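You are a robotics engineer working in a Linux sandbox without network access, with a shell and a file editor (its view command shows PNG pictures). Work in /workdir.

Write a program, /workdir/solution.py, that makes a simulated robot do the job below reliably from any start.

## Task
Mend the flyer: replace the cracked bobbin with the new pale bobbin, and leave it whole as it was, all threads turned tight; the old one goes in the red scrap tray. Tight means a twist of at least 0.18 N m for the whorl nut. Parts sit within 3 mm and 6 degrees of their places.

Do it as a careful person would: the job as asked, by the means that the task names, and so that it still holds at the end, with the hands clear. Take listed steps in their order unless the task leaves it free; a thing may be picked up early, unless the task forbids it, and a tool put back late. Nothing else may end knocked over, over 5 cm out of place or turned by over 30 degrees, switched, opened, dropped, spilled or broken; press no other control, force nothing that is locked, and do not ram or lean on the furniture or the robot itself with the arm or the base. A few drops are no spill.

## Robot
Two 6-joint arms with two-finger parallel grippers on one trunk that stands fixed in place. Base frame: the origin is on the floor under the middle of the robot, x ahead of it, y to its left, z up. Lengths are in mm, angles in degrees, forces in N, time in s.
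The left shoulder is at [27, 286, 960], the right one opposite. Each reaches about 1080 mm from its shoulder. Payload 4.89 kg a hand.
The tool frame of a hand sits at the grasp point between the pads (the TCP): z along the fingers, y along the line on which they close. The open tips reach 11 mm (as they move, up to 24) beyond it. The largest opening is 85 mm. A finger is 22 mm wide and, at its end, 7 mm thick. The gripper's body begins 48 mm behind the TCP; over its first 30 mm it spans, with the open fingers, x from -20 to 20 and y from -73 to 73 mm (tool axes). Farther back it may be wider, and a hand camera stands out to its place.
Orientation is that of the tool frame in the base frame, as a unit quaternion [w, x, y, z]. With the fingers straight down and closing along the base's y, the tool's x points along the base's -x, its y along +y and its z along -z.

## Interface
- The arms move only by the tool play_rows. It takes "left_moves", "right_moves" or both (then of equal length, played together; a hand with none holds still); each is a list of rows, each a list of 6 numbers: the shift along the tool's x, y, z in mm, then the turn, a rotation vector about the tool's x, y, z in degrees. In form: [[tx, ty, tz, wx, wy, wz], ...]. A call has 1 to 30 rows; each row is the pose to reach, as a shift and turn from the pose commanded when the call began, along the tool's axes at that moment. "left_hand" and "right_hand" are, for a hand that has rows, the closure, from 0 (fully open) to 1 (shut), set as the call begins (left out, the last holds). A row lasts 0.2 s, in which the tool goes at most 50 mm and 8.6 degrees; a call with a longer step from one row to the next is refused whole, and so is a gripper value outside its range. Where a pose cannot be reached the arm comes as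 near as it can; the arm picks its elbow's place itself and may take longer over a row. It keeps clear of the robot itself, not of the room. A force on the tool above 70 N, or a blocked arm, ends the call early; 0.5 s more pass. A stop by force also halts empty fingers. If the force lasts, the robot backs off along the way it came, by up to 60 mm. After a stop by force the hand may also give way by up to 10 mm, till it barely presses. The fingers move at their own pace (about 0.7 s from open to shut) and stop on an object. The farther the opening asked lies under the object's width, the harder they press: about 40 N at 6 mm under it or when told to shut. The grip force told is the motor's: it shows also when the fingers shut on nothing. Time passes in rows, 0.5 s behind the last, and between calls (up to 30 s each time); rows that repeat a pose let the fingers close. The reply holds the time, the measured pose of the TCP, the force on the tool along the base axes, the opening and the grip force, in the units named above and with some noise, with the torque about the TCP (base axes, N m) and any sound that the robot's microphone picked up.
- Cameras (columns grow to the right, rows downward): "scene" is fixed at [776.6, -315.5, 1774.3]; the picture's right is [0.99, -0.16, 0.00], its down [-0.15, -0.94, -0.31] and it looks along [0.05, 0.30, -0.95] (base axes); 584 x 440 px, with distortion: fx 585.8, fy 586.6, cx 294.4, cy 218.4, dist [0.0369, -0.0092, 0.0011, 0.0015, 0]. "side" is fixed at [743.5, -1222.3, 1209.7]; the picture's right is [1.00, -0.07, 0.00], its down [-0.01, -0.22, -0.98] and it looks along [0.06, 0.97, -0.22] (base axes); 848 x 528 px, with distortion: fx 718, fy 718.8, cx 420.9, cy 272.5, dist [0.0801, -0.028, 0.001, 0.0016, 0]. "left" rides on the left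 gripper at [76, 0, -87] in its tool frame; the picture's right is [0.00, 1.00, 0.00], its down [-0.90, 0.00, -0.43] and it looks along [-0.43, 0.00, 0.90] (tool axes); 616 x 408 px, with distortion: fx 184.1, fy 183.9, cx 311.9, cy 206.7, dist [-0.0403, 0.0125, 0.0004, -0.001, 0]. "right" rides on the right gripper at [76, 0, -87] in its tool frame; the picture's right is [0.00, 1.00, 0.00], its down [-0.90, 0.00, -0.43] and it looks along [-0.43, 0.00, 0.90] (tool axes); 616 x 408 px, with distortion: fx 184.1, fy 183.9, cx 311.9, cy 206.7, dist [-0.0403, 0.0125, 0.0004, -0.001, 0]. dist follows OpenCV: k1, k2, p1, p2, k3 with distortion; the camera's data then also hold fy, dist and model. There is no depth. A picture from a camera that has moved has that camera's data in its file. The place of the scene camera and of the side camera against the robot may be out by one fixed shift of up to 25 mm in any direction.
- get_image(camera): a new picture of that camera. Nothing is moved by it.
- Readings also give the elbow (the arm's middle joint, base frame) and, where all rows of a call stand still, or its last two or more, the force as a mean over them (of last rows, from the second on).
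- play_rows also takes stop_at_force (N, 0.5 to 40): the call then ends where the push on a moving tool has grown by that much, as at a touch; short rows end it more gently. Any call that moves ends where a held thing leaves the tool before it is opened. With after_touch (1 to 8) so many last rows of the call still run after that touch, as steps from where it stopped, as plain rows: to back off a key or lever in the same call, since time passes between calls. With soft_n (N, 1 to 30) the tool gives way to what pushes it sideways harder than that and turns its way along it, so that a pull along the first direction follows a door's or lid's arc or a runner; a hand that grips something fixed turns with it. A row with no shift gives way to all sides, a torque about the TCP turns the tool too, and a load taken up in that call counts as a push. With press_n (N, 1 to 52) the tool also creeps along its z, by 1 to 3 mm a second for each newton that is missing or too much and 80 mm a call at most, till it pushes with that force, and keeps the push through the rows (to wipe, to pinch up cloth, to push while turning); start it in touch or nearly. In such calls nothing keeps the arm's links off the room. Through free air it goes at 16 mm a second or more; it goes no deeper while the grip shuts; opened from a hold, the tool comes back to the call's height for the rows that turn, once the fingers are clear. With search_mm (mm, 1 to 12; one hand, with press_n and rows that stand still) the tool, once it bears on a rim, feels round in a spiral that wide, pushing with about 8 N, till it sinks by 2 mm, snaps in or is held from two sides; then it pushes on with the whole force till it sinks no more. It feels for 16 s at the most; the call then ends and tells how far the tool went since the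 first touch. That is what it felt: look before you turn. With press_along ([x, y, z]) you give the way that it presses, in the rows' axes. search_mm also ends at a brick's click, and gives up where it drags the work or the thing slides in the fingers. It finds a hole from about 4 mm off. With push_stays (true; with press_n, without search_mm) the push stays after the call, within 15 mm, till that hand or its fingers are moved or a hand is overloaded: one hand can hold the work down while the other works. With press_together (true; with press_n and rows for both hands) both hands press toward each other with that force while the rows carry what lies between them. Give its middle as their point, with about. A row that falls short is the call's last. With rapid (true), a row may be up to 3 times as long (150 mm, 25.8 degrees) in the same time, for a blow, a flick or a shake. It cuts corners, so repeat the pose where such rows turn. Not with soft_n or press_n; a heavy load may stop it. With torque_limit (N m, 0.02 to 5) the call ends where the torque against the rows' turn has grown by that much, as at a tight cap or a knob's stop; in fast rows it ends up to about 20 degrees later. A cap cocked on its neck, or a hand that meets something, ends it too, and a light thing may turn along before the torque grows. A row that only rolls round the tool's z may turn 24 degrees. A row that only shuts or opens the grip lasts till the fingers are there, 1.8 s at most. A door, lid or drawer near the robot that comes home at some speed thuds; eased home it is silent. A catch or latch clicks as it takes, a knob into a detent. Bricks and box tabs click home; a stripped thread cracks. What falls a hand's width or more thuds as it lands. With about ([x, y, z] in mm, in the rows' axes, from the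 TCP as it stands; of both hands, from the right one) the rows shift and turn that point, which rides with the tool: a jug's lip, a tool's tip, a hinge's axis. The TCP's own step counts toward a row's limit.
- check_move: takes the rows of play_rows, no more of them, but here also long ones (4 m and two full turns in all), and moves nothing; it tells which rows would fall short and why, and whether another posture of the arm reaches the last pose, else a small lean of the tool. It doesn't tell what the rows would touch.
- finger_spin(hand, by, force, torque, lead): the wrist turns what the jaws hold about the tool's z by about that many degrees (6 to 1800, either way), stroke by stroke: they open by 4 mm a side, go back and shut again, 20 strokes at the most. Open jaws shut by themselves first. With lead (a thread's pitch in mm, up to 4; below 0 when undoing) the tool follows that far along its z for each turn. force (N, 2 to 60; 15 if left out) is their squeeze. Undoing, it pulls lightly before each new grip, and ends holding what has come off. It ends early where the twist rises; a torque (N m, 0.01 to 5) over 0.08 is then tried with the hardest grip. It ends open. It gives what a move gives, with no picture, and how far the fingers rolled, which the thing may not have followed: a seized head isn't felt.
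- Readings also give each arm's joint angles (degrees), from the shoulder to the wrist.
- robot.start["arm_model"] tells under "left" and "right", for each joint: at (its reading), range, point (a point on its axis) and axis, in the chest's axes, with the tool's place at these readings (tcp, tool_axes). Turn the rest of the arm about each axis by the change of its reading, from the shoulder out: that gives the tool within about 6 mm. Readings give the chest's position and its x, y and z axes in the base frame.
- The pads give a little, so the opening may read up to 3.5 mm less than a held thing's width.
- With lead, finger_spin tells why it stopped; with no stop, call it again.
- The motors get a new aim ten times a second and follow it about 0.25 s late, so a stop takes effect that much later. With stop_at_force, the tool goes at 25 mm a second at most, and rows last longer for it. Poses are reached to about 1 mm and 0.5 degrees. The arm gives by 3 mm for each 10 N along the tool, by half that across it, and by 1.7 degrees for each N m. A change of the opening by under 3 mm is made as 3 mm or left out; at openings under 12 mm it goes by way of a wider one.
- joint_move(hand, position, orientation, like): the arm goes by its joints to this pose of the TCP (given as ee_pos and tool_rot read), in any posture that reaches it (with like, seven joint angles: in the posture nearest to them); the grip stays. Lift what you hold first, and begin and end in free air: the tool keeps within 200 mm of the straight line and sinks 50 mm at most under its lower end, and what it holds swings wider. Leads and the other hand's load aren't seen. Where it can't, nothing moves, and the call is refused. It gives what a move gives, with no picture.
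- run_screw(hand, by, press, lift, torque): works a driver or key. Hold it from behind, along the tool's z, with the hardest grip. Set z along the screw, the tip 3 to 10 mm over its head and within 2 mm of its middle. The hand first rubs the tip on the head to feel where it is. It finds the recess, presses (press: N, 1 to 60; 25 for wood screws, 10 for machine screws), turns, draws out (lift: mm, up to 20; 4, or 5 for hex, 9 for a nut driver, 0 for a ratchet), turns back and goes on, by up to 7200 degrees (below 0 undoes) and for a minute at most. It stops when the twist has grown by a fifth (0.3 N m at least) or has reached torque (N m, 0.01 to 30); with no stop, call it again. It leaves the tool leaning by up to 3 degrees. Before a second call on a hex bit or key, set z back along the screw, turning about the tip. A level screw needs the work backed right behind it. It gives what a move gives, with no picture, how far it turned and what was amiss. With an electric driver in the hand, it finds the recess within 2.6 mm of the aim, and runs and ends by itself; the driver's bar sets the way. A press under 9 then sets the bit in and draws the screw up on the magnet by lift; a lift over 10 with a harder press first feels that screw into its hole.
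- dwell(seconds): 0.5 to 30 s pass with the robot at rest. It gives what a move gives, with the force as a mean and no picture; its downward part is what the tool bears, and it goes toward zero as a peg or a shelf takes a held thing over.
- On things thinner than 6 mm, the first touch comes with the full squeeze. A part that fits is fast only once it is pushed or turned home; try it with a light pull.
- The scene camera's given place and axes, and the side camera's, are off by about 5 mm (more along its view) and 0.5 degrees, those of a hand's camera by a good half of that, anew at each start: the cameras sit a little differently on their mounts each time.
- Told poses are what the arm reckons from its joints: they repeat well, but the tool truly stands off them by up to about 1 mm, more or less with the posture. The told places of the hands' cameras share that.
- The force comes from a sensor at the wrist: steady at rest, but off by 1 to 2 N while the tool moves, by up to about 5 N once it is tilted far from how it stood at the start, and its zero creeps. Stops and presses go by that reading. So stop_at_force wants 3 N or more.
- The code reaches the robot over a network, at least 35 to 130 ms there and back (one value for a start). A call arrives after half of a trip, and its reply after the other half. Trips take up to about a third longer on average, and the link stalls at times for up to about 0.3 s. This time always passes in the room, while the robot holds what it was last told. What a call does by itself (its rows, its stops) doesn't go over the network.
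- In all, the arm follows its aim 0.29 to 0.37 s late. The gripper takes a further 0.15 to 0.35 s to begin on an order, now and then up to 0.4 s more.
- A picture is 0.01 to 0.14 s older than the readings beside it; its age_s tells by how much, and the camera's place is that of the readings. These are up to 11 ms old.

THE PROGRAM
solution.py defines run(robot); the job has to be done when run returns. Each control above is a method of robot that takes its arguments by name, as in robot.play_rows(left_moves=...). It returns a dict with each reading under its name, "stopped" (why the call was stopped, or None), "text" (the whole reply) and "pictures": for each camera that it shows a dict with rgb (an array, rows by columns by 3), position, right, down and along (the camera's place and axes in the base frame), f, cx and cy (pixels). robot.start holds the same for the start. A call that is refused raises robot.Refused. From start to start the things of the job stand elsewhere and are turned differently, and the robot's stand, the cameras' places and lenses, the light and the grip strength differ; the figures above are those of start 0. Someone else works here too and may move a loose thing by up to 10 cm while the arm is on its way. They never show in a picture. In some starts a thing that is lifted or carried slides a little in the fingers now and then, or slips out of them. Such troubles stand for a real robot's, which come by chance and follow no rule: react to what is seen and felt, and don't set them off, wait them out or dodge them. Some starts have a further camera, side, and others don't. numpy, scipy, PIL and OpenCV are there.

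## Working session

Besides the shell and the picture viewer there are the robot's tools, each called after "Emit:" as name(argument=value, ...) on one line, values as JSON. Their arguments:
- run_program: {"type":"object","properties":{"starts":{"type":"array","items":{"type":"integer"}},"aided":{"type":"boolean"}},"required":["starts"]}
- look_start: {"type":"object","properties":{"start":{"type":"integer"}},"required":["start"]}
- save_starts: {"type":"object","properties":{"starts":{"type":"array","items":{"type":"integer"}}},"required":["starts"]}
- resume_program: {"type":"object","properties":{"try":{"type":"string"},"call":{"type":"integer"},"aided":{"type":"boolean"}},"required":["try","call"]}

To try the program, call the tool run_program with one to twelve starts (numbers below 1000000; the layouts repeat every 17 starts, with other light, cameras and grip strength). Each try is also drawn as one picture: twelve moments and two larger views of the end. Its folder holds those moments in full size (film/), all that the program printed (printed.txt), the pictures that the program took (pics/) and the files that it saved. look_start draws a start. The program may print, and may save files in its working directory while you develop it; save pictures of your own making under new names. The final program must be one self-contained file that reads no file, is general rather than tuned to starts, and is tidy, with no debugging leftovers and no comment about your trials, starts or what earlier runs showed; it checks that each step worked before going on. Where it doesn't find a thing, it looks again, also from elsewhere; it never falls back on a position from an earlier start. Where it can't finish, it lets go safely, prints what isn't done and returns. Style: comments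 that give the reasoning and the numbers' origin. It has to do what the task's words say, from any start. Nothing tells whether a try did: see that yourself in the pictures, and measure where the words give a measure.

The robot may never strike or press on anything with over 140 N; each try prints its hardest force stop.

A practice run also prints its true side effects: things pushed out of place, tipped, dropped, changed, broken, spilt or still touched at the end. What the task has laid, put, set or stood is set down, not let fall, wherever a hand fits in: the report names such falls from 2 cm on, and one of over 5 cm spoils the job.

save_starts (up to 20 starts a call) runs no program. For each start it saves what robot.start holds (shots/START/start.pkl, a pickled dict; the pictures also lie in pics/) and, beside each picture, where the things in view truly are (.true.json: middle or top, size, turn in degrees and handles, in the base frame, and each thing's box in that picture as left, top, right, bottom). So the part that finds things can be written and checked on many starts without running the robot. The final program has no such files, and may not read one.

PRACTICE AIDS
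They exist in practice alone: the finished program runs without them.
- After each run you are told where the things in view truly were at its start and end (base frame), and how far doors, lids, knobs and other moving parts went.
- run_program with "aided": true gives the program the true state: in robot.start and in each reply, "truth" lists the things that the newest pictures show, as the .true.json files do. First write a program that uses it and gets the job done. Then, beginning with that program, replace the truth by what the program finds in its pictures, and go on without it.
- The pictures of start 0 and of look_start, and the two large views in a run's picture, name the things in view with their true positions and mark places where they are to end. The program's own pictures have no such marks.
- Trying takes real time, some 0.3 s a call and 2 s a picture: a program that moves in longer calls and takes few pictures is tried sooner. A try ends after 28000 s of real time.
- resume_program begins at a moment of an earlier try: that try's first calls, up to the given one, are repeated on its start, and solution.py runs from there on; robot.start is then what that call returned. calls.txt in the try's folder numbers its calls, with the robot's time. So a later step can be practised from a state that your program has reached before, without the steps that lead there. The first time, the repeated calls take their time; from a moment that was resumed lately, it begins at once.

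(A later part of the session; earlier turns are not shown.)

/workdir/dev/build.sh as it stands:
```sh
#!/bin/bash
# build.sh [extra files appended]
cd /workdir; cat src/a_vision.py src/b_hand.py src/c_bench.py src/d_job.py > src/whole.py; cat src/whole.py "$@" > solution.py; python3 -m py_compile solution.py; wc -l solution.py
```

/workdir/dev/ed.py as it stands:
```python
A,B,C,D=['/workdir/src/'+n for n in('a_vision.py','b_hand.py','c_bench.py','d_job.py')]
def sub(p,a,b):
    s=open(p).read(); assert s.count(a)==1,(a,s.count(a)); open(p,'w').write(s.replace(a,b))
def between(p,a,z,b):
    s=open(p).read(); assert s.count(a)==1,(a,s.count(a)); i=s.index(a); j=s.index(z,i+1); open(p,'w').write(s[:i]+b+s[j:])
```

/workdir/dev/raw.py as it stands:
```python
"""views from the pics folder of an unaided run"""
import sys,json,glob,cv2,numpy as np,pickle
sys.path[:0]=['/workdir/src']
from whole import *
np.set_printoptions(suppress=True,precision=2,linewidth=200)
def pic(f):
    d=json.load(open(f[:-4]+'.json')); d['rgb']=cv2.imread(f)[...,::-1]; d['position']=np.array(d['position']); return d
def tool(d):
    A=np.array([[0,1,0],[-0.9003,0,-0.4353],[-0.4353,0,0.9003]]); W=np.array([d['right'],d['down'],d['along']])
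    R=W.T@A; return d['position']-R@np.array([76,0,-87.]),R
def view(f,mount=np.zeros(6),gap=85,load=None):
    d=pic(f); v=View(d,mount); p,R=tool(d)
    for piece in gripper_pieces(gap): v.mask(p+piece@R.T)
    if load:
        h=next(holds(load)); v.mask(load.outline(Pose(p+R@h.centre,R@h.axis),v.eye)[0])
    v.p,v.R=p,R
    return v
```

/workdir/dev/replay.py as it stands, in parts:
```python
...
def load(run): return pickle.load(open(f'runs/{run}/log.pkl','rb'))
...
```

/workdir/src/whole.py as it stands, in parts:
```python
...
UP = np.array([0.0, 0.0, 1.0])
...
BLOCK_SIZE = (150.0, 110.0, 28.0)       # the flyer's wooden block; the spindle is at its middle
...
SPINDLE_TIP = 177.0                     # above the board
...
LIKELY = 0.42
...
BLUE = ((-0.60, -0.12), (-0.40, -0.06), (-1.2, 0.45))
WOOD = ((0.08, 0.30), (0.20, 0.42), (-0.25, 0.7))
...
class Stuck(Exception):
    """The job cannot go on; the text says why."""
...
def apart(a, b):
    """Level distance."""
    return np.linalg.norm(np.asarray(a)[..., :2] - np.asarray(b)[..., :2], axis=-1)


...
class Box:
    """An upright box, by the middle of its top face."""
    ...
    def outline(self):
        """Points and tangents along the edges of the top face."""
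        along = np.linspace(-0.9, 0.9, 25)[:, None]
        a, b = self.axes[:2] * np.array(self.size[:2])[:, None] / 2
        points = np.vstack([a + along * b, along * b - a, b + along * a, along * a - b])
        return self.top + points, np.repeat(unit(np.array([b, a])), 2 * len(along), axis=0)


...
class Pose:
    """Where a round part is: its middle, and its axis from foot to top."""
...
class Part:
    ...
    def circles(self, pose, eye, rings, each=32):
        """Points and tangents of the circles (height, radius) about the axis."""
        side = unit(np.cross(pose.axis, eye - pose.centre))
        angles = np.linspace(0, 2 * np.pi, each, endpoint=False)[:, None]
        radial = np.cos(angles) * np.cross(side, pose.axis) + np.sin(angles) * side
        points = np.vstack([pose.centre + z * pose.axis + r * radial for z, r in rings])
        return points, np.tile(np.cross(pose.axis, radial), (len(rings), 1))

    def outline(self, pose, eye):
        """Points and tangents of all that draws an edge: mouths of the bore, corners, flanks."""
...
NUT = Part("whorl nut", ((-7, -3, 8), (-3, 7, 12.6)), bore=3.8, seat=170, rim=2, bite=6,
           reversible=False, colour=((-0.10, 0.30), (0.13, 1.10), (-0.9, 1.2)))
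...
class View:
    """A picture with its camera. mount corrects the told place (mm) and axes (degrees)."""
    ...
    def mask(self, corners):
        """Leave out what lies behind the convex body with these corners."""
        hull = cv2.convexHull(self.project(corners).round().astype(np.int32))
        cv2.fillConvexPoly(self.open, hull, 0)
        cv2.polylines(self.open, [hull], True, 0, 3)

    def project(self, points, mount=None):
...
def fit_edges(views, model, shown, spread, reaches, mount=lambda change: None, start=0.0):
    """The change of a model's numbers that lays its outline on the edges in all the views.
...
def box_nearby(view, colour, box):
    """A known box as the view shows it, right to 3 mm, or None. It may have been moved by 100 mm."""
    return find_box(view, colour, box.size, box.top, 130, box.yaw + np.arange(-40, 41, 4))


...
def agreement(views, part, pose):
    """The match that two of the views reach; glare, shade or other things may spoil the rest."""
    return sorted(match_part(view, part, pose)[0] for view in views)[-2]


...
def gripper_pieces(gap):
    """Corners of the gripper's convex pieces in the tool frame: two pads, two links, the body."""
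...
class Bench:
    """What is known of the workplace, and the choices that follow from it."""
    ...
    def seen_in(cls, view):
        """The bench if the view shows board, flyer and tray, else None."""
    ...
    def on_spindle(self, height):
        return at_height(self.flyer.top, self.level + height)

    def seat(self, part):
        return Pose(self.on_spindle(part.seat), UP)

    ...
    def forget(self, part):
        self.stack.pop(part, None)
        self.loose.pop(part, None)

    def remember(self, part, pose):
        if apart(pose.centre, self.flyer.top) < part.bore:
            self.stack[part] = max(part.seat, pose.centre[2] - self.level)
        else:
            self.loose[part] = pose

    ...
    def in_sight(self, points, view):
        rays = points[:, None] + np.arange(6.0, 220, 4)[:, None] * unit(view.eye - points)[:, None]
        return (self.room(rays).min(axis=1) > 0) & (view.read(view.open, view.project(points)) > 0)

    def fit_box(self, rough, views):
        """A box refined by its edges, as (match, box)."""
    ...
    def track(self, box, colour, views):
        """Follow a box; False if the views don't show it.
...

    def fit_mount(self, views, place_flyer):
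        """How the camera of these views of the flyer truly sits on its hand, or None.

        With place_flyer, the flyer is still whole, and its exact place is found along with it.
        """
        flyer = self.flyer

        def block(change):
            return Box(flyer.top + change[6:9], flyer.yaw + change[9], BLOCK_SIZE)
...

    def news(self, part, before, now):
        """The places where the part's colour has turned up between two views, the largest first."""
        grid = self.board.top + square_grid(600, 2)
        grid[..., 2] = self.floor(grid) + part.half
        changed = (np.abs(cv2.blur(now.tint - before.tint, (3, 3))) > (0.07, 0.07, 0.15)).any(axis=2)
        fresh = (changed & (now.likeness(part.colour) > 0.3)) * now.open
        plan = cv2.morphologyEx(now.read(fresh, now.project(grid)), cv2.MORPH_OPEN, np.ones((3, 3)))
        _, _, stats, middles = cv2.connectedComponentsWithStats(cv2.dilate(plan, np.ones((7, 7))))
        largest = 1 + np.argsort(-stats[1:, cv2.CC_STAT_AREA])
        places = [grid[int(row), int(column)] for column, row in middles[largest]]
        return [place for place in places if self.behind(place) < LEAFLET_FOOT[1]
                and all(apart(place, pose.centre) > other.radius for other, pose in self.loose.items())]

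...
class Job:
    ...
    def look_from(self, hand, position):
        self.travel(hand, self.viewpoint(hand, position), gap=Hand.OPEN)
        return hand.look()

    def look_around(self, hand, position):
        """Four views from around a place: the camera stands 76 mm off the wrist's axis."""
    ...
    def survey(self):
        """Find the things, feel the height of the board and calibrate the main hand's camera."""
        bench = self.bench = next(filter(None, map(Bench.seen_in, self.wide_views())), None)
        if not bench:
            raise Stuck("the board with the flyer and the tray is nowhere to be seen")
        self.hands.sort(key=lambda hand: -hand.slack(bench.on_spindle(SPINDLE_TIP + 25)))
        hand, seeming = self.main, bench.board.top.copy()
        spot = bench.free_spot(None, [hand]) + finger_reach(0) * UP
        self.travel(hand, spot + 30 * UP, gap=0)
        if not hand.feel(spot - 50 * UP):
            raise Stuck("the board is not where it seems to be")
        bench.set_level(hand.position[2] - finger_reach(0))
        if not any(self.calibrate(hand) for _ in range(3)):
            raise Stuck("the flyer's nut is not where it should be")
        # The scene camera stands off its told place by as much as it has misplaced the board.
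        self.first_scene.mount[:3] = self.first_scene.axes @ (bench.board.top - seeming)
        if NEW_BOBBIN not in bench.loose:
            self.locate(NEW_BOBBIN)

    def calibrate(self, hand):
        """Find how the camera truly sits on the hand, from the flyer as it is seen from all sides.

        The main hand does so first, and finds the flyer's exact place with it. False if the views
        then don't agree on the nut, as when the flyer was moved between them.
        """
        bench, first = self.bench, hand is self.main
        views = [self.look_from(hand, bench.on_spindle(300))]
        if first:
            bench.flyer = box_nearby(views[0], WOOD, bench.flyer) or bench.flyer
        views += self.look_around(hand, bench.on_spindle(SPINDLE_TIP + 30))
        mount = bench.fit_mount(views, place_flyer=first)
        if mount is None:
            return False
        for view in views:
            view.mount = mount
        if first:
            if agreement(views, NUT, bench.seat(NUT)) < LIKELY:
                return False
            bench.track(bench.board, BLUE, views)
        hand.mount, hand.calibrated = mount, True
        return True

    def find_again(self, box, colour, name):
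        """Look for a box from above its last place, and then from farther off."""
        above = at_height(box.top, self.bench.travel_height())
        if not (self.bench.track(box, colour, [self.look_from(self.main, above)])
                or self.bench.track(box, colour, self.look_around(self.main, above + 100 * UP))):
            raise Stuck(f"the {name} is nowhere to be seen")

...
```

```bash
cd /workdir && cp src/whole.py /tmp/whole_old.py && python3 - <<'EOF'
import sys; sys.path.insert(0,'dev')
from ed import *
between(C,'    def fit_mount(','    def news(self','''    def fit_mount(self, views):
        """Find, from views of the flyer, its exact place and how their camera truly sits on the hand.

        False if the views don't agree then, as when the flyer was moved between them.
        """
        def block(change):
            return Box(self.flyer.top + change[6:9], self.flyer.yaw + change[9], BLOCK_SIZE)

        def block_and_nut(change, view):
            nut = Pose(self.on_spindle(NUT.seat) + (*change[6:8], 0), UP)
            top = NUT.circles(nut, view.eye, [(NUT.half, NUT.radius), (NUT.half, NUT.bore)])
            return [np.vstack(pair) for pair in zip(block(change).outline(), top)]

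        def shown(_, view, points):
            return (points[:, 2] > self.level + NUT.seat) | self.in_sight(points, view)

        def misses(change):
            points = block(change).outline()[0]
            return np.concatenate([(view.project(points, change[:6]) - view.project(box.outline()[0])).ravel()
                                   for view, box in sighted] + [5 * change / spread])

        # The camera's told place can put the block 15 mm off, too far to tell which edge is which.
        # So go from the block's colour to its edges, and only then to the small circles of the nut.
        sighted = [(view, box) for view in views if (box := box_nearby(view, WOOD, self.flyer))]
        spread, whole = np.array([3, 3, 4, 0.3, 0.3, 0.3, 15, 15, 0.5, 10]), self.stack.get(NUT) == NUT.seat
        change = least_squares(misses, 0 * spread, loss="cauchy", f_scale=5, x_scale=spread).x
        for model in [lambda change, _: block(change).outline()] + ([block_and_nut] if whole else []):
            self.flyer, change[6:] = block(change), 0
            change = fit_edges(views, model, shown, spread, (5, 4, 2.5, 1.5, 1.5), lambda c: c[:6], change)
        self.flyer = block(change)
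        for view in views:
            view.mount = change[:6]
        return agreement(views, NUT, self.seat(NUT)) > LIKELY if whole else self.track(self.flyer, WOOD, views)

''')
between(D,'    def calibrate(self','    def find_again','''    def calibrate(self, hand):
        """Find how the camera truly sits on the hand, from the flyer as it is seen from all sides."""
        bench = self.bench
        for height in (300, 400, 350):
            views = [self.look_from(hand, bench.on_spindle(height))]
            bench.flyer = box_nearby(views[0], WOOD, bench.flyer) or bench.flyer
            views += self.look_around(hand, bench.on_spindle(SPINDLE_TIP + 30))
            if bench.fit_mount(views):
                bench.track(bench.board, BLUE, views)
                hand.mount, hand.calibrated = views[0].mount, True
                return
        raise Stuck(f"the {hand.side} camera doesn't show the flyer as it should be")

''')
sub(D,'''        if not any(self.calibrate(hand) for _ in range(3)):
            raise Stuck("the flyer's nut is not where it should be")
''','''        self.calibrate(hand)
''')
EOF
dev/build.sh dev/harness.py
cat > dev/t_cal3.py <<'EOF'
import sys,os,glob,pickle,numpy as np,time
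sys.path[:0]=['/workdir/dev','/workdir/src','/tmp']
import raw, whole, whole_old
from scipy.spatial.transform import Rotation
def mk(W,pics,err=np.zeros(6)):
    views=[]
    for d in pics:
        p,Rm=raw.tool(d); v=W.View(d)
        for piece in W.gripper_pieces(85): v.mask(p+piece@Rm.T)
        A=Rotation.from_rotvec(err[3:],degrees=True).as_matrix()@v.axes
        v2=W.View({**d,'position':d['position']+err[:3]@v.axes,'right':A[0],'down':A[1],'along':A[2]}); v2.open=v.open; views.append(v2)
    return views
rng=np.random.default_rng(2); W=whole
if sys.argv[1]=='second':
    for f in sorted(glob.glob('/workdir/runs/*/log.pkl')):
        try: L=pickle.load(open(f,'rb')); C=[e for e in L if 'calibrate' in e['tag']]
        except Exception: continue
        E=[e for e in C if e['cam']!=C[0]['cam']][:5]
        if len(E)<5: continue
        e=E[0]; out=[]
        for i in range(4):
            err=rng.normal(size=6)*(4,4,5,.4,.4,.4)*(i>0)
            b=W.Bench(*[W.Box(t.copy(),y,s) for t,y,s in e['bench']])
            for part in (W.NUT,W.WHORL,W.SPACER,W.OLD_BOBBIN,W.NEW_BOBBIN): b.forget(part); b.remember(part,W.Pose(np.array(e['truth'][part.name]['centre']),W.UP))
            if W.NUT in b.stack: b.stack[W.NUT]=W.NUT.seat
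            top=b.flyer.top.copy(); views=mk(W,[x['pic'] for x in E],err); b.flyer=W.box_nearby(views[0],W.WOOD,b.flyer) or b.flyer
            ok=b.fit_mount(views); out.append(f"{ok} {W.apart(top,b.flyer.top):.1f} {(views[0].mount[:3]+err[:3]).round(1)}")
            if i==0: m=(round(b.fit_box(b.flyer,views)[0],2),round(W.agreement(views,W.NUT,b.seat(W.NUT)),2))
        print(f.split('/')[-2],'off',int(W.apart(E[1]['p'],top)),W.NUT in b.stack,*m,' | '.join(out),flush=True)
else:
    S={whole:[],whole_old:[]}
    for run,scene,c in pickle.load(open('/tmp/calsets.pkl','rb'))[1::2]:
        b0=whole.Bench.seen_in(whole.View(scene)); line=[]
        for W in (whole_old,whole):
            b=W.Bench(*[W.Box(x.top.copy(),x.yaw,x.size) for x in (b0.board,b0.flyer,b0.tray)]); views=mk(W,c,rng.normal(size=6)*(3,3,4,.3,.3,.3)*(W is whole))
            b.flyer=W.box_nearby(views[0],W.WOOD,b.flyer); ok=b.fit_mount(views) if W is whole else b.fit_mount(views,True)
            if W is whole_old:
                for v in views: v.mount=ok
                ok=''
            d=[W.apart(b.fit_box(b.flyer,[v])[1].top,b.flyer.top) for v in views]; S[W]+=d; line.append(f'{ok} {b.flyer.top.round(1)} {np.round(d,1)}')
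        print(run,*line,flush=True)
    print([np.mean(v) for v in S.values()])
EOF
export OMP_NUM_THREADS=1 OPENBLAS_NUM_THREADS=1; (python3 dev/t_cal3.py second > /tmp/c0 2>&1 & python3 dev/t_cal3.py first > /tmp/c1 2>&1; wait); cat /tmp/c0 /tmp/c1
```

```text
1736 solution.py
011_start22 off 79 False 0.52 0.04 False 40.4 [  3.6 -10.6  -8.9] | False 40.9 [  5.2  -8.3 -14.2] | False 40.7 [  3.6 -10.2  -8.6] | False 40.2 [ 3.7 -9.8 -8.3]
011_start23 off 59 False 0.98 0.0 True 0.8 [ 0.4  3.8 -6.5] | True 0.7 [ 0.5  3.5 -6.5] | True 0.6 [ 0.3  4.1 -6.5] | True 0.6 [ 0.2  3.6 -6.4]
012_start17 off 0 False 0.96 0.14 True 0.5 [ 0.1  1.1 -5.7] | True 0.5 [ 0.1  1.4 -5.8] | True 0.5 [ 0.3  1.  -5.8] | True 0.5 [ 0.2  0.8 -5.9]
024_start116 off 0 False 0.93 0.07 True 1.3 [-0.5 -1.4 -0.5] | True 1.4 [-0.1 -1.4 -0.6] | True 1.4 [ 0.1 -1.5 -0.6] | True 1.4 [-0.4 -1.5 -0.6]
045_start238 off 0 False 0.82 0.04 True 0.5 [0.6 2.6 1.6] | True 0.5 [1.1 2.7 1.7] | True 0.5 [1.7 3.1 1.7] | True 0.5 [1.3 2.5 1.6]
045_start240 off 0 True 0.96 0.78 True 0.2 [-0.6  0.7  3.8] | True 0.2 [-1.   0.9  4. ] | True 0.2 [-0.4  0.9  4.1] | True 0.2 [-0.9  0.6  3.8]
045_start243 off 110 True 0.97 0.75 True 0.9 [ -2.6   2.3 -10.2] | True 1.0 [ -2.6   2.3 -10.2] | True 1.3 [ -2.3   2.4 -10.3] | True 0.7 [ -3.1   2.2 -10.2]
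045_start246 off 0 True 0.95 0.81 True 0.1 [-0.5 -4.  -4.8] | True 0.1 [-1.2 -4.1 -5. ] | True 0.1 [-1.3 -4.1 -5. ] | True 0.1 [-0.8 -4.1 -4.8]
046_start251 off 50 True 0.96 0.8 True 0.9 [ 0.3 -2.8  0.2] | True 0.8 [ 1.  -2.6  0.3] | True 1.0 [ 0.  -2.6  0.3] | True 0.8 [ 0.3 -2.8  0.2]
046_start253 off 30 False 0.97 0.0 True 0.3 [-0.8  0.8  0.8] | True 0.6 [-0.8  0.5  0.8] | True 0.2 [-0.4  0.6  1. ] | True 0.5 [-0.9  0.9  0.8]
046_start254 off 0 False 0.95 0.08 True 0.1 [-2.7  3.5 -5.4] | True 0.1 [-3.4  3.4 -5.5] | True 0.1 [-3.2  3.4 -5.6] | True 0.1 [-2.3  3.6 -5.6]
033_start213  [699.8 -88.1 776. ] [0.2 0.4 0.3 0.2 0.3] True [699.7 -88.1 776.1] [0.  0.5 0.2 0.3 0.4]
033_start215  [690.6 -19.  776. ] [0.2 0.4 0.4 1.4 0.1] True [690.5 -19.  775.5] [0.1 0.3 0.4 1.3 0.1]
033_start217  [760.  170.2 776. ] [0.3 0.1 0.3 0.2 0.1] True [760.  170.2 776.2] [0.2 0.1 0.2 0.2 0.1]
033_start219  [801.4 -69.9 776. ] [0.1 0.2 0.9 0.1 1.4] True [801.4 -69.9 775.8] [0.3 0.2 0.9 0.1 1.4]
034_start214  [ 719. -122.  776.] [0.1 0.4 0.3 0.2 1. ] True [ 719.1 -122.1  775.7] [0.  0.4 0.3 0.1 1.1]
039_start221  [768.6 -43.9 776. ] [0.2 0.3 0.5 0.1 0.5] True [768.5 -44.  775.9] [0.2 0.2 0.4 0.1 0.8]
039_start223  [577.8  34.2 776. ] [0.3 0.3 0.7 0.3 0.6] True [577.7  34.2 776.3] [0.3 0.4 0.8 0.3 0.7]
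039_start225  [ 463.1 -481.3  776. ] [0.3 0.  0.1 0.3 0.2] True [ 463.1 -481.2  777.1] [0.1 0.3 0.2 0.4 0.2]
039_start227  [ 822.3 -106.8  776. ] [0.1 0.6 1.  0.2 1.6] True [ 822.3 -106.7  775.7] [0.2 0.5 1.  0.2 1.5]
039_start229  [570.4  -3.4 776. ] [0.7 0.2 0.5 0.2 0.5] True [570.4  -3.4 775.7] [0.8 0.3 0.4 0.3 0.6]
042_start230  [699.  -88.8 776. ] [0.2 0.5 0.2 0.5 0.5] True [699.  -88.8 776. ] [0.3 0.4 0.2 0.5 0.5]
042_start232  [691.7 -18.9 776. ] [0.3 0.4 0.3 0.5 0.5] True [691.7 -18.9 775.9] [0.2 0.3 0.3 0.6 0.5]
042_start234  [759.3 170.1 776. ] [0.3 0.2 0.2 0.1 0.3] True [759.3 170.  777. ] [0.2 0.2 0.2 0.1 0.2]
042_start236  [801.9 -69.8 776. ] [0.6 0.  0.5 0.1 1.1] True [801.9 -69.8 775.9] [0.7 0.1 0.7 0.  1.1]
045_start238  [768.4 -43.7 776. ] [0.3 0.1 1.1 0.2 0.9] True [768.4 -43.7 776.1] [0.2 0.1 1.2 0.2 0.9]
045_start240  [577.5  35.  776. ] [0.4 0.5 0.5 0.3 0.1] True [577.5  35.  777.1] [0.5 0.5 0.5 0.3 0.1]
045_start242  [ 463.9 -481.2  776. ] [0.2 0.5 0.2 0.  0.2] True [ 463.9 -481.1  775.6] [0.2 0.5 0.2 0.  0.1]
045_start244  [ 821.4 -106.3  776. ] [1.  0.5 1.  0.4 1.2] True [ 821.4 -106.3  775.9] [0.9 0.5 1.  0.4 1.2]
045_start246  [570.5  -3.4 776. ] [0.2 0.2 0.1 0.5 0.2] True [570.5  -3.4 776. ] [0.2 0.4 0.  0.6 0.2]
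046_start248  [ 719.2 -122.3  776. ] [0.3 0.5 1.2 0.1 0.3] True [ 719.2 -122.4  776.1] [0.2 0.4 1.2 0.  0.3]
046_start250  [613.9 -54.2 776. ] [0.2 0.2 0.3 0.1 0.3] True [613.9 -54.2 776.4] [0.2 0.2 0.2 0.  0.3]
046_start252  [728.2  10.6 776. ] [0.3 0.1 0.4 0.1 1.2] True [728.2  10.6 775.9] [0.4 0.2 0.5 0.1 1.3]
046_start254  [722.3   5.9 776. ] [0.3 0.3 0.1 0.2 0.2] True [722.3   5.9 776. ] [0.3 0.3 0.1 0.2 0.2]
[np.float64(0.3949463041022982), np.float64(0.39168341015870517)]
```

```bash
cd /workdir && cat dev/build.sh && wc -l src/*.py && cat src/a_vision.py
```

```text
#!/bin/bash
# build.sh [extra files appended]
cd /workdir; cat src/a_vision.py src/b_hand.py src/c_bench.py src/d_job.py > src/whole.py; cat src/whole.py "$@" > solution.py; python3 -m py_compile solution.py; wc -l solution.py
   517 src/a_vision.py
   230 src/b_hand.py
   294 src/c_bench.py
   619 src/d_job.py
  1660 src/whole.py
  3320 total
"""Mend the spinning flyer: swap its cracked bobbin for the pale one.

The flyer stands on a wooden block with its spindle upright. The leaflet beside it gives the
stack, from below: bobbin, nylon spacer, grooved whorl (wide step down), whorl nut (collar down).
One hand unscrews the nut, parks nut, whorl and spacer on the work board, stands the cracked
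bobbin in the scrap tray, builds the stack up again and tightens the nut by the wrist's torque.
The other hand only helps with a part that has rolled out of reach or landed upside down.

Things are found by fitting their known outlines to the edges in the pictures.
Lengths are in mm, angles in degrees, forces in N and torques in N m; places are in the base frame.
"""
from contextlib import suppress
from dataclasses import dataclass
from functools import cached_property, lru_cache
from itertools import count, product

import cv2
import numpy as np
from scipy.optimize import least_squares
from scipy.spatial.transform import Rotation

UP = np.array([0.0, 0.0, 1.0])

# The workplace. Sizes are (length, width, height).
BOARD_SIZE = (700.0, 340.0, 8.0)
BLOCK_SIZE = (150.0, 110.0, 28.0)       # the flyer's wooden block; the spindle is at its middle
BLOCK_TOP = 30.0                        # 2 mm above its rounded edges
TRAY_SIZE = (128.0, 128.0, 30.0)
TRAY_FLOOR = 4.0
LEAFLET_FOOT = (25.0, 130.0)            # it stands somewhere that far behind the board
LEAFLET_LEAN = 25.0
WORK_HEIGHT = 748.0                     # the board on a 740 mm table: a guess until it is touched
SPINDLE_TIP = 177.0                     # above the board
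# What a hand must keep off, as (height of the top, size): spindle, U-shaped frame, the thumb screw
# on either side, and the block, taken 6 mm lower so that a part lying on it can still be gripped.
FLYER_BULK = ((SPINDLE_TIP, (10, 10, 150)), (121, (128, 18, 80)), (22, (16, 136, 22)), (24, (150, 110, 24)))

# The nut.
PITCH, THREAD_LENGTH = 1.0, 6.0         # M6, right-handed
STROKE = 329.0                          # nearly all that the wrist can turn
TIGHT = 0.30                            # 0.18 is asked; the nut keeps four fifths, and readings scatter by 0.03
TIGHTER = 0.37                          # the aim, unless weak fingers slip over the nut's corners before
HOLD_DOWN = 4.5                         # a push of 9 N: by its weight alone the flyer slips at 0.4 N m

# The hands.
PARKED = np.array([420.0, 470.0, 1180.0])       # the left hand, before its shoulder and out of the way
MEETING = np.array([500.0, 0.0, 1130.0])        # where the hands meet, with their wrists above the flyer
STANDOFF = 45.0                                 # the straight way to and from a part
LANDING = 10.0                                  # the last of the way down, which is gone by feel
ATTEMPTS = 12

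# The share of a part's outline that must lie on edges: a part gives 0.5 to 0.9, clutter under 0.3.
LIKELY = 0.42

# Colours, as ranges of log(red / green), log(green / blue) and log(brightness / the board's),
# after the camera's cast is taken out by the board's blue. White is (0, 0).
BOARD_TINT = np.array([-0.25, -0.19])
BLUE = ((-0.60, -0.12), (-0.40, -0.06), (-1.2, 0.45))
WOOD = ((0.08, 0.30), (0.20, 0.42), (-0.25, 0.7))
RED = ((0.60, 2.00), (-0.10, 0.30), (-2.5, 0.1))


class Stuck(Exception):
    """The job cannot go on; the text says why."""


class Setback(Exception):
    """A step has failed in a way that a new look and another try may mend."""


class Snag(Setback):
    """A hand has met something that it didn't reckon with."""


class FellShort(Setback):
    """An arm could not follow the way that it was given."""


# ------------------------------------------------------------------------------------ geometry

def unit(vectors):
    return vectors / np.maximum(np.linalg.norm(vectors, axis=-1, keepdims=True), 1e-9)


def bearing(degrees):
    """The level unit vector that points this many degrees left of the base's x."""
    return np.array([np.cos(np.radians(degrees)), np.sin(np.radians(degrees)), 0.0])


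def azimuth(vector):
    return float(np.degrees(np.arctan2(vector[1], vector[0])))


def apart(a, b):
    """Level distance."""
    return np.linalg.norm(np.asarray(a)[..., :2] - np.asarray(b)[..., :2], axis=-1)


def at_height(point, z):
    return np.array([point[0], point[1], z], float)


def square_grid(half, step):
    ticks = np.arange(-(half // step), half // step + 1) * step
    return np.stack(np.meshgrid(ticks, ticks, [0.0]), axis=-1)[:, :, 0]


@dataclass
class Box:
    """An upright box, by the middle of its top face."""
    top: np.ndarray
    yaw: float
    size: tuple

    @property
    def axes(self):
        return np.array([bearing(self.yaw), bearing(self.yaw + 90), UP])

    def inset(self, points):
        """How far points lie inside the outline, seen from above (below 0: outside)."""
        local = np.abs((points - self.top) @ self.axes[:2].T)
        return (np.array(self.size[:2]) / 2 - local).min(axis=-1)

    def distance(self, points):
        """Signed distance of points from the box."""
        half = np.array(self.size) / 2
        beyond = np.abs((points - self.top + half[2] * UP) @ self.axes.T) - half
        return np.linalg.norm(np.maximum(beyond, 0), axis=-1) + np.minimum(beyond.max(axis=-1), 0)

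    def outline(self):
        """Points and tangents along the edges of the top face."""
        along = np.linspace(-0.9, 0.9, 25)[:, None]
        a, b = self.axes[:2] * np.array(self.size[:2])[:, None] / 2
        points = np.vstack([a + along * b, along * b - a, b + along * a, along * a - b])
        return self.top + points, np.repeat(unit(np.array([b, a])), 2 * len(along), axis=0)


@dataclass
class Pose:
    """Where a round part is: its middle, and its axis from foot to top."""
    centre: np.ndarray
    axis: np.ndarray

    @property
    def lean(self):
        return float(np.degrees(np.arccos(np.clip(self.axis[2], -1, 1))))


@dataclass
class Hold(Pose):
    """How a part is held: its pose in the tool frame, and its width between the fingers."""
    width: float
    clearance: float = 8.0      # on either side, as the open fingers come

    @property
    def opening(self):
        return self.width + 2 * self.clearance


@dataclass(frozen=True)
class Part:
    """A turned part with a bore. Heights along its axis count from its middle."""
    name: str
    steps: tuple        # (from, to, radius) of each cylinder, from the foot up
    bore: float         # radius
    colour: tuple
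    seat: float         # height of its middle above the board when it is on the spindle
    rim: float          # height of the middle of the rim that the fingers take
    bite: float         # how far the fingertips go past that: they stay 2.5 mm or more off its foot
    reversible: bool    # both ends are alike

    @property
    def half(self):
        return self.steps[-1][1]

    @property
    def radius(self):
        return max(radius for _, _, radius in self.steps)

    def depth_below(self, axis):
        """How far its lowest point lies under its middle."""
        level = np.sqrt(max(0.0, 1 - axis[2] ** 2))
        return max(r * level - z * axis[2] for low, high, r in self.steps for z in (low, high))

    def distance(self, pose, points):
        """Signed distance of points from the part (a little short off its corners)."""
        offset = points - pose.centre
        z = offset @ pose.axis
        r = np.sqrt(np.maximum((offset ** 2).sum(axis=-1) - z ** 2, 0))
        return np.min([np.maximum(r - radius, np.maximum(low - z, z - high))
                       for low, high, radius in self.steps], axis=0)

    def hides(self, pose, points, eye):
        """Which of the points the part hides from the eye."""
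        way = np.arange(1.5, np.linalg.norm(points - pose.centre, axis=1).max() + 50, 1.5)
        rays = points[:, None] + way[:, None] * unit(eye - points)[:, None]
        return (self.distance(pose, rays) < -0.3).any(axis=1)

    def circles(self, pose, eye, rings, each=32):
        """Points and tangents of the circles (height, radius) about the axis."""
        side = unit(np.cross(pose.axis, eye - pose.centre))
        angles = np.linspace(0, 2 * np.pi, each, endpoint=False)[:, None]
        radial = np.cos(angles) * np.cross(side, pose.axis) + np.sin(angles) * side
        points = np.vstack([pose.centre + z * pose.axis + r * radial for z, r in rings])
        return points, np.tile(np.cross(pose.axis, radial), (len(rings), 1))

    def outline(self, pose, eye):
        """Points and tangents of all that draws an edge: mouths of the bore, corners, flanks."""
        rings = [(-self.half, self.bore), (self.half, self.bore)]
        radii = [0] + [radius for _, _, radius in self.steps] + [0]
        for (low, high, radius), below, above in zip(self.steps, radii, radii[2:]):
            rings += [(z, radius) for z, next_to in ((low, below), (high, above)) if radius > next_to]
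        points, tangents = self.circles(pose, eye, rings)
        across = np.cross(pose.axis, eye - pose.centre)
        side, front = unit(across), unit(np.cross(across, pose.axis))
        flanks = []
        for (low, high, radius), sign in product(self.steps, (-1, 1)):
            cos = min(1.0, radius / max(np.linalg.norm(across), 1e-9))
            radial = cos * front + sign * np.sqrt(1 - cos ** 2) * side
            flanks += [pose.centre + z * pose.axis + radius * radial
                       for z in np.arange(low + 1.5, high, 3.0)]
        return np.vstack([points, flanks]), np.vstack([tangents, [pose.axis] * len(flanks)])

    def skin(self, pose, eye):
        """Points of the surface that show its colour to the eye, away from the outline."""
        sight = unit(eye - pose.centre)
        patches = []
        if abs(sight @ pose.axis) > 0.4:
            end = -1 if sight @ pose.axis > 0 else 0
            z = np.sign(sight @ pose.axis) * self.half
            patches.append(self.circles(pose, eye, [(z, (self.steps[end][2] + self.bore) / 2)], 16)[0])
        if abs(sight @ pose.axis) < 0.7:
            rings = [(z, r) for low, high, r in self.steps for z in np.arange(low + 3, high - 1, 3.0)]
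            patches.append(self.circles(pose, eye, rings, 1)[0])
        return np.vstack(patches)

    def resting_axes(self):
        """The ways in which it can lie on a level surface."""
        lying = [bearing(a) for a in range(0, 180 if self.reversible else 360, 12)]
        return [UP] + ([] if self.reversible else [-UP]) + lying

    def leaning_axes(self):
        """The other ways, so closely spaced that its corners move by 10 mm from one to the next."""
        rings = int(np.ceil(np.hypot(self.radius, self.half) * np.pi / 2 / 10))
        leans = np.arange(1, rings) * np.pi / 2 / rings
        axes = [np.cos(lean) * UP + np.sin(lean) * bearing(angle) for lean in leans
                for angle in np.linspace(0, 360, int(4 * rings * np.sin(lean)) + 1, endpoint=False)]
        return axes if self.reversible else axes + [-axis for axis in axes]


BOBBIN_STEPS = ((-40, -31.5, 28), (-31.5, 31.5, 11), (31.5, 40, 28))
OLD_BOBBIN = Part("cracked bobbin", BOBBIN_STEPS, bore=5.7, seat=96, rim=35.5, bite=11, reversible=True,
                  colour=((0.02, 0.18), (0.02, 0.17), (-1.0, 0.25)))
NEW_BOBBIN = Part("pale bobbin", BOBBIN_STEPS, bore=5.7, seat=96, rim=35.5, bite=11, reversible=True,
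                  colour=((-0.03, 0.23), (0.05, 0.40), (0.0, 0.9)))
SPACER = Part("nylon spacer", ((-4, 4, 12.65),), bore=5.8, seat=140, rim=0.5, bite=2, reversible=True,
              colour=((-0.09, 0.07), (-0.07, 0.09), (-0.2, 1.0)))
WHORL = Part("grooved whorl", ((-9, -2, 28), (-2, 9, 20.4)), bore=3.8, seat=154, rim=-4, bite=2,
             reversible=False, colour=((0.26, 0.65), (0.12, 0.42), (-1.0, 0.25)))
NUT = Part("whorl nut", ((-7, -3, 8), (-3, 7, 12.6)), bore=3.8, seat=170, rim=2, bite=6,
           reversible=False, colour=((-0.10, 0.30), (0.13, 1.10), (-0.9, 1.2)))


# -------------------------------------------------------------------------------------- seeing

class View:
    """A picture with its camera. mount corrects the told place (mm) and axes (degrees)."""
    DIRECTIONS = 8      # edges are told apart by their direction, in so many classes

    def __init__(self, picture, mount=np.zeros(6)):
        self.picture, self.mount = picture, mount
        self.axes = np.array([picture["right"], picture["down"], picture["along"]], float)
        self.eye = picture["position"] + mount[:3] @ self.axes
        self.image = cv2.GaussianBlur(np.asarray(picture["rgb"], np.float32), (0, 0), 0.6)
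        self.open = np.zeros(self.image.shape[:2], np.uint8)     # 1 where the room shows
        self.open[2:-2, 2:-2] = 1

    def mask(self, corners):
        """Leave out what lies behind the convex body with these corners."""
        hull = cv2.convexHull(self.project(corners).round().astype(np.int32))
        cv2.fillConvexPoly(self.open, hull, 0)
        cv2.polylines(self.open, [hull], True, 0, 3)

    def project(self, points, mount=None):
        mount = self.mount if mount is None else mount
        seen = (points - self.picture["position"]) @ self.axes.T - mount[:3]
        seen = seen @ Rotation.from_rotvec(mount[3:], degrees=True).as_matrix()
        depth = np.maximum(seen[..., 2], 1.0)
        x, y = np.clip(seen[..., 0] / depth, -3, 3), np.clip(seen[..., 1] / depth, -3, 3)
        k1, k2, p1, p2, k3 = self.picture.get("dist", np.zeros(5))
        r2 = np.minimum(x * x + y * y, 5.0)     # the lens model holds only within the picture
        gain = 1 + r2 * (k1 + r2 * (k2 + r2 * k3))
        u = x * gain + 2 * p1 * x * y + p2 * (r2 + 2 * x * x)
        v = y * gain + p1 * (r2 + 2 * y * y) + 2 * p2 * x * y
        return np.stack([self.picture["cx"] + self.picture["f"] * u,
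                         self.picture["cy"] + self.picture.get("fy", self.picture["f"]) * v], axis=-1)

    def pixel_size(self, point):
        return max((point - self.eye) @ self.axes[2], 50.0) / self.picture["f"]

    def read(self, layer, pixels):
        """Nearest values of a layer, which may be finer than the picture."""
        scale = layer.shape[0] / self.open.shape[0]
        index = ((pixels + 0.5) * scale).astype(int)
        return layer[index[..., 1].clip(0, layer.shape[0] - 1), index[..., 0].clip(0, layer.shape[1] - 1)]

    @cached_property
    def tint(self):
        """Each pixel in the terms of the colour ranges. The largest blue patch is the board.

        In warm light the board looks nearly grey, but it is still the bluest large thing in view.
        """
        red, green, blue = np.log(self.image + 5).transpose(2, 0, 1)
        tint = np.dstack([red - green, green - blue, green])
        smooth = cv2.blur(tint, (5, 5))
        blueness, lit = -smooth[..., :2].sum(axis=2), smooth[..., 2] > np.median(green) - 0.7
        bluish = lit & (blueness > min(0.27, np.percentile(blueness[lit], 97) - 0.2))
        _, labels, stats, _ = cv2.connectedComponentsWithStats(bluish.astype(np.uint8))
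        board = labels == 1 + stats[1:, cv2.CC_STAT_AREA].argmax()
        return tint - np.median(smooth[board], axis=0) + (*BOARD_TINT, 0)

    def likeness(self, colour):
        """1 where a pixel has the colour, fading to 0 outside its ranges."""
        low, high = np.array(colour).T
        beyond = np.maximum(0, np.maximum(low - self.tint, self.tint - high)) / (0.04, 0.04, 0.15)
        if high[2] > 0.6:       # a light thing may be burnt out: first its red, then all its colour
            beyond[self.image[..., 0] > 245, 0] = 0
            beyond[self.image[..., 1] > 245] = 0
        return np.exp(-0.5 * (beyond ** 2).sum(axis=-1)).astype(np.float32)

    @cached_property
    def edge_distance(self):
        """Pixels to the nearest edge of each direction, on a grid of half pixels."""
        fine = cv2.resize(self.image, None, fx=2, fy=2, interpolation=cv2.INTER_CUBIC)
        dx, dy = cv2.Sobel(fine, cv2.CV_32F, 1, 0), cv2.Sobel(fine, cv2.CV_32F, 0, 1)
        channel = (dx ** 2 + dy ** 2).argmax(axis=2)[..., None]
        dx, dy = (np.take_along_axis(d, channel, 2)[..., 0] for d in (dx, dy))
        # Sobel gives 4 for one grey level a pixel here; the grain stays under 4 levels.
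        edges = cv2.Canny(dx.astype(np.int16), dy.astype(np.int16), 16, 28, L2gradient=True) > 0
        direction = np.arctan2(dy, dx) / np.pi
        layers = []
        for k in range(self.DIRECTIONS):
            alike = np.abs((direction - k / self.DIRECTIONS + 0.5) % 1 - 0.5) < 1.1 / self.DIRECTIONS
            distance = cv2.distanceTransform((~(edges & alike)).astype(np.uint8), cv2.DIST_L2, 3)
            layers.append(np.minimum(distance / 2, 99).astype(np.float16))
        return layers

    def normals(self, points, tangents, mount=None):
        """Normals of an outline in the picture, as long as 1 mm of it looks there."""
        along = 10 * (self.project(points + 0.1 * tangents, mount) - self.project(points, mount))
        return np.column_stack([-along[:, 1], along[:, 0]])

    def edge_match(self, points, tangents, shifts, slack):
        """For each shift of an outline, the share of it within about slack pixels of an edge.

        The direction that fares worst counts, or any narrow strip would pass for a lying disc.
        """
        normals = self.normals(points, tangents)
        angles = np.arctan2(normals[:, 1], normals[:, 0])
        classes = np.round(angles / np.pi * self.DIRECTIONS) % self.DIRECTIONS
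        pixels = self.project(shifts[:, None] + points)
        misses = np.zeros(pixels.shape[:2])
        for k, layer in enumerate(self.edge_distance):
            misses[:, classes == k] = self.read(layer, pixels[:, classes == k])
        shown = self.read(self.open, pixels)
        directions = np.arange(self.DIRECTIONS) * np.pi / self.DIRECTIONS
        weights = np.linalg.norm(normals, axis=1)[:, None] * np.cos(angles[:, None] - directions) ** 2
        hits = (np.exp(-0.5 * (misses / slack) ** 2) * shown) @ weights
        return (hits / np.maximum(shown @ weights, 0.6 * weights.sum(axis=0) + 1e-9)).min(axis=1)

    def snap(self, points, tangents, reach, mount=None):
        """The strongest edge within reach pixels across the outline, at each of its points.

        Gives the edges' pixels and the outline's normals, which are zero where there is no edge.
        """
        pixels, normals = self.project(points, mount), unit(self.normals(points, tangents, mount))
        offsets = np.arange(-reach - 0.75, reach + 0.8, 0.25)
        lines = (pixels[:, None] + offsets[:, None] * normals[:, None]).astype(np.float32)
        colours = cv2.remap(self.image, lines[..., 0], lines[..., 1], cv2.INTER_CUBIC)
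        slope = np.linalg.norm(colours[:, 4:] - colours[:, :-4], axis=2)
        inner = slope[:, 1:-1]
        peaks = inner * (inner >= slope[:, :-2]) * (inner >= slope[:, 2:])
        edges = pixels + offsets[3:-3][peaks.argmax(axis=1)][:, None] * normals
        found = (peaks.max(axis=1) > 6) * self.read(self.open, edges) * self.read(self.open, pixels)
        return edges, normals * found[:, None]


def fit_edges(views, model, shown, spread, reaches, mount=lambda change: None, start=0.0):
    """The change of a model's numbers that lays its outline on the edges in all the views.

    model(change, view) gives points and tangents, shown(change, view, points) those not hidden.
    spread is how far each number may be off; reaches are the search widths of the rounds.
    """
    change = np.zeros(len(spread)) + start
    for reach in reaches:
        targets = []
        for view in views:
            points, tangents = model(change, view)
            edges, normals = view.snap(points, tangents, reach, mount(change))
            targets.append((view, edges, normals * shown(change, view, points)[:, None]))

        def misses(guess, targets=targets):
            across = [((view.project(model(guess, view)[0], mount(guess)) - edges) * normals).sum(axis=1)
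                      for view, edges, normals in targets]
            return np.concatenate(across + [0.3 * guess / spread] * 4)

        change = least_squares(misses, change, loss="cauchy", f_scale=max(0.4, reach / 3),
                               xtol=1e-3, ftol=1e-4).x
    return change


def find_box(view, colour, size, top, radius, yaws, allowed=None):
    """The box within radius of top that has the colour inside its edges and not outside, or None."""
    step, band = 3.0, 12.0
    margin = np.hypot(size[0], size[1]) / 2 + band
    grid = top + square_grid(radius + margin, step)
    pixels = view.project(grid)
    plan = (view.read(view.likeness(colour), pixels) - 0.5) * view.read(view.open, pixels)
    usable = (apart(grid, top) <= radius) & (True if allowed is None else allowed(grid))
    best, found = 0.25, None    # a clear box gives 0.6 to 0.8, a half hidden one 0.3
    for yaw in yaws:
        inset = Box(np.zeros(3), yaw, size).inset(square_grid(margin, step))
        inside, outside = (inset > 0) & (inset < band), (inset <= 0) & (inset > -band)
        kernel = inside / inside.sum() - outside / outside.sum()
        match = np.where(usable, cv2.filter2D(plan.astype(np.float32), -1, kernel), -1)
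        if match.max() > best:
            best, found = match.max(), Box(grid.reshape(-1, 3)[match.argmax()].copy(), yaw, size)
    return found


def box_nearby(view, colour, box):
    """A known box as the view shows it, right to 3 mm, or None. It may have been moved by 100 mm."""
    return find_box(view, colour, box.size, box.top, 130, box.yaw + np.arange(-40, 41, 4))


def match_part(view, part, pose, shifts=np.zeros((1, 3)), slack=0.8, likeness=None):
    """How well the part's outline and colour agree with the view (0 to 1), for each shift."""
    likeness = view.likeness(part.colour) if likeness is None else likeness
    colour = view.read(likeness, view.project(shifts[:, None] + part.skin(pose, view.eye))).mean(axis=1)
    match = np.zeros(len(shifts))
    likely = colour > 0.25
    if likely.any():
        points, tangents = part.outline(pose, view.eye)
        shown = ~part.hides(pose, points, view.eye)
        match[likely] = view.edge_match(points[shown], tangents[shown], shifts[likely], slack)
    return match * np.minimum(1, colour / 0.7)


def agreement(views, part, pose):
    """The match that two of the views reach; glare, shade or other things may spoil the rest."""
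    return sorted(match_part(view, part, pose)[0] for view in views)[-2]


def best_along(views, part, pose, line, rises):
    """The pose, shifted along a line by that one of the rises which suits the views best."""
    shifts = np.outer(rises, line / line[2])
    match = sum(match_part(view, part, pose, shifts, 2.5) for view in views)
    return Pose(pose.centre + shifts[match.argmax()], pose.axis)


def fit_part(views, part, pose, shifts, swings, reaches=(3, 1.5, 1.5)):
    """Refine a pose. Each of shifts moves its middle and each of swings its axis, by as much as
    they may be off."""
    ways = np.array([[*shift, 0, 0, 0] for shift in shifts] + [[0, 0, 0, *swing] for swing in swings])

    def moved(change):
        return Pose(pose.centre + change @ ways[:, :3], unit(pose.axis + change @ ways[:, 3:]))

    return moved(fit_edges(views, lambda change, view: part.outline(moved(change), view.eye),
                           lambda change, view, points: ~part.hides(moved(change), points, view.eye),
                           np.ones(len(ways)), reaches))


def fit_resting(views, part, pose, reaches=(3, 1.5, 1.5)):
    """Refine a pose that keeps its height and its lean."""
    return fit_part(views, part, pose, 10 * np.eye(3)[:2], [0.2 * np.cross(UP, pose.axis)], reaches)


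def guess_part(view, part, near, radius, axes, floor, slack=1.3):
    """The three likeliest poses of the part within radius of near, right to about slack pixels.

    floor(points) is the height of what it would lie on. The outline changes with the line of
    sight, so it is drawn anew for each tile of the area.
    """
    likeness = view.likeness(part.colour) * view.open
    tile = 60.0
    tiles = near + square_grid(radius + tile / 2 - 1, tile).reshape(-1, 3)
    found = []
    for middle in tiles[apart(tiles, near) < radius + tile / 2]:
        middle = at_height(middle, floor(middle))
        step = 1.15 * slack * view.pixel_size(middle + part.half * UP)
        shifts = square_grid((tile + step) / 2, step).reshape(-1, 3)
        shifts[:, 2] = floor(middle + shifts) - middle[2]
        for axis in axes:
            centre = middle + part.depth_below(axis) * UP
            match = match_part(view, part, Pose(centre, axis), shifts, slack, likeness)
            if match.max() > 0:
                found.append((match.max(), Pose(centre + shifts[match.argmax()], axis)))
    poses = []
    for _, pose in sorted(found, key=lambda entry: -entry[0]):
        if len(poses) < 3 and not any(apart(pose.centre, other.centre) < 10
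                                      and pose.axis @ other.axis > 0.8 for other in poses):
            poses.append(pose)
    return poses


def search_part(view, part, near, radius, axes, floor):
    """The likeliest poses of a part that rests on the floor, refined, each as (match, pose)."""
    poses = [fit_resting([view], part, pose, (2, 1.5))
             for pose in guess_part(view, part, near, radius, axes, floor)]
    return [(match_part(view, part, pose)[0], pose) for pose in poses]


def best_of(matches, enough=LIKELY):
    """The pose with the best match, if that is good enough; else None."""
    match, pose = max(matches, key=lambda entry: entry[0], default=(0, None))
    return pose if match > enough else None
```

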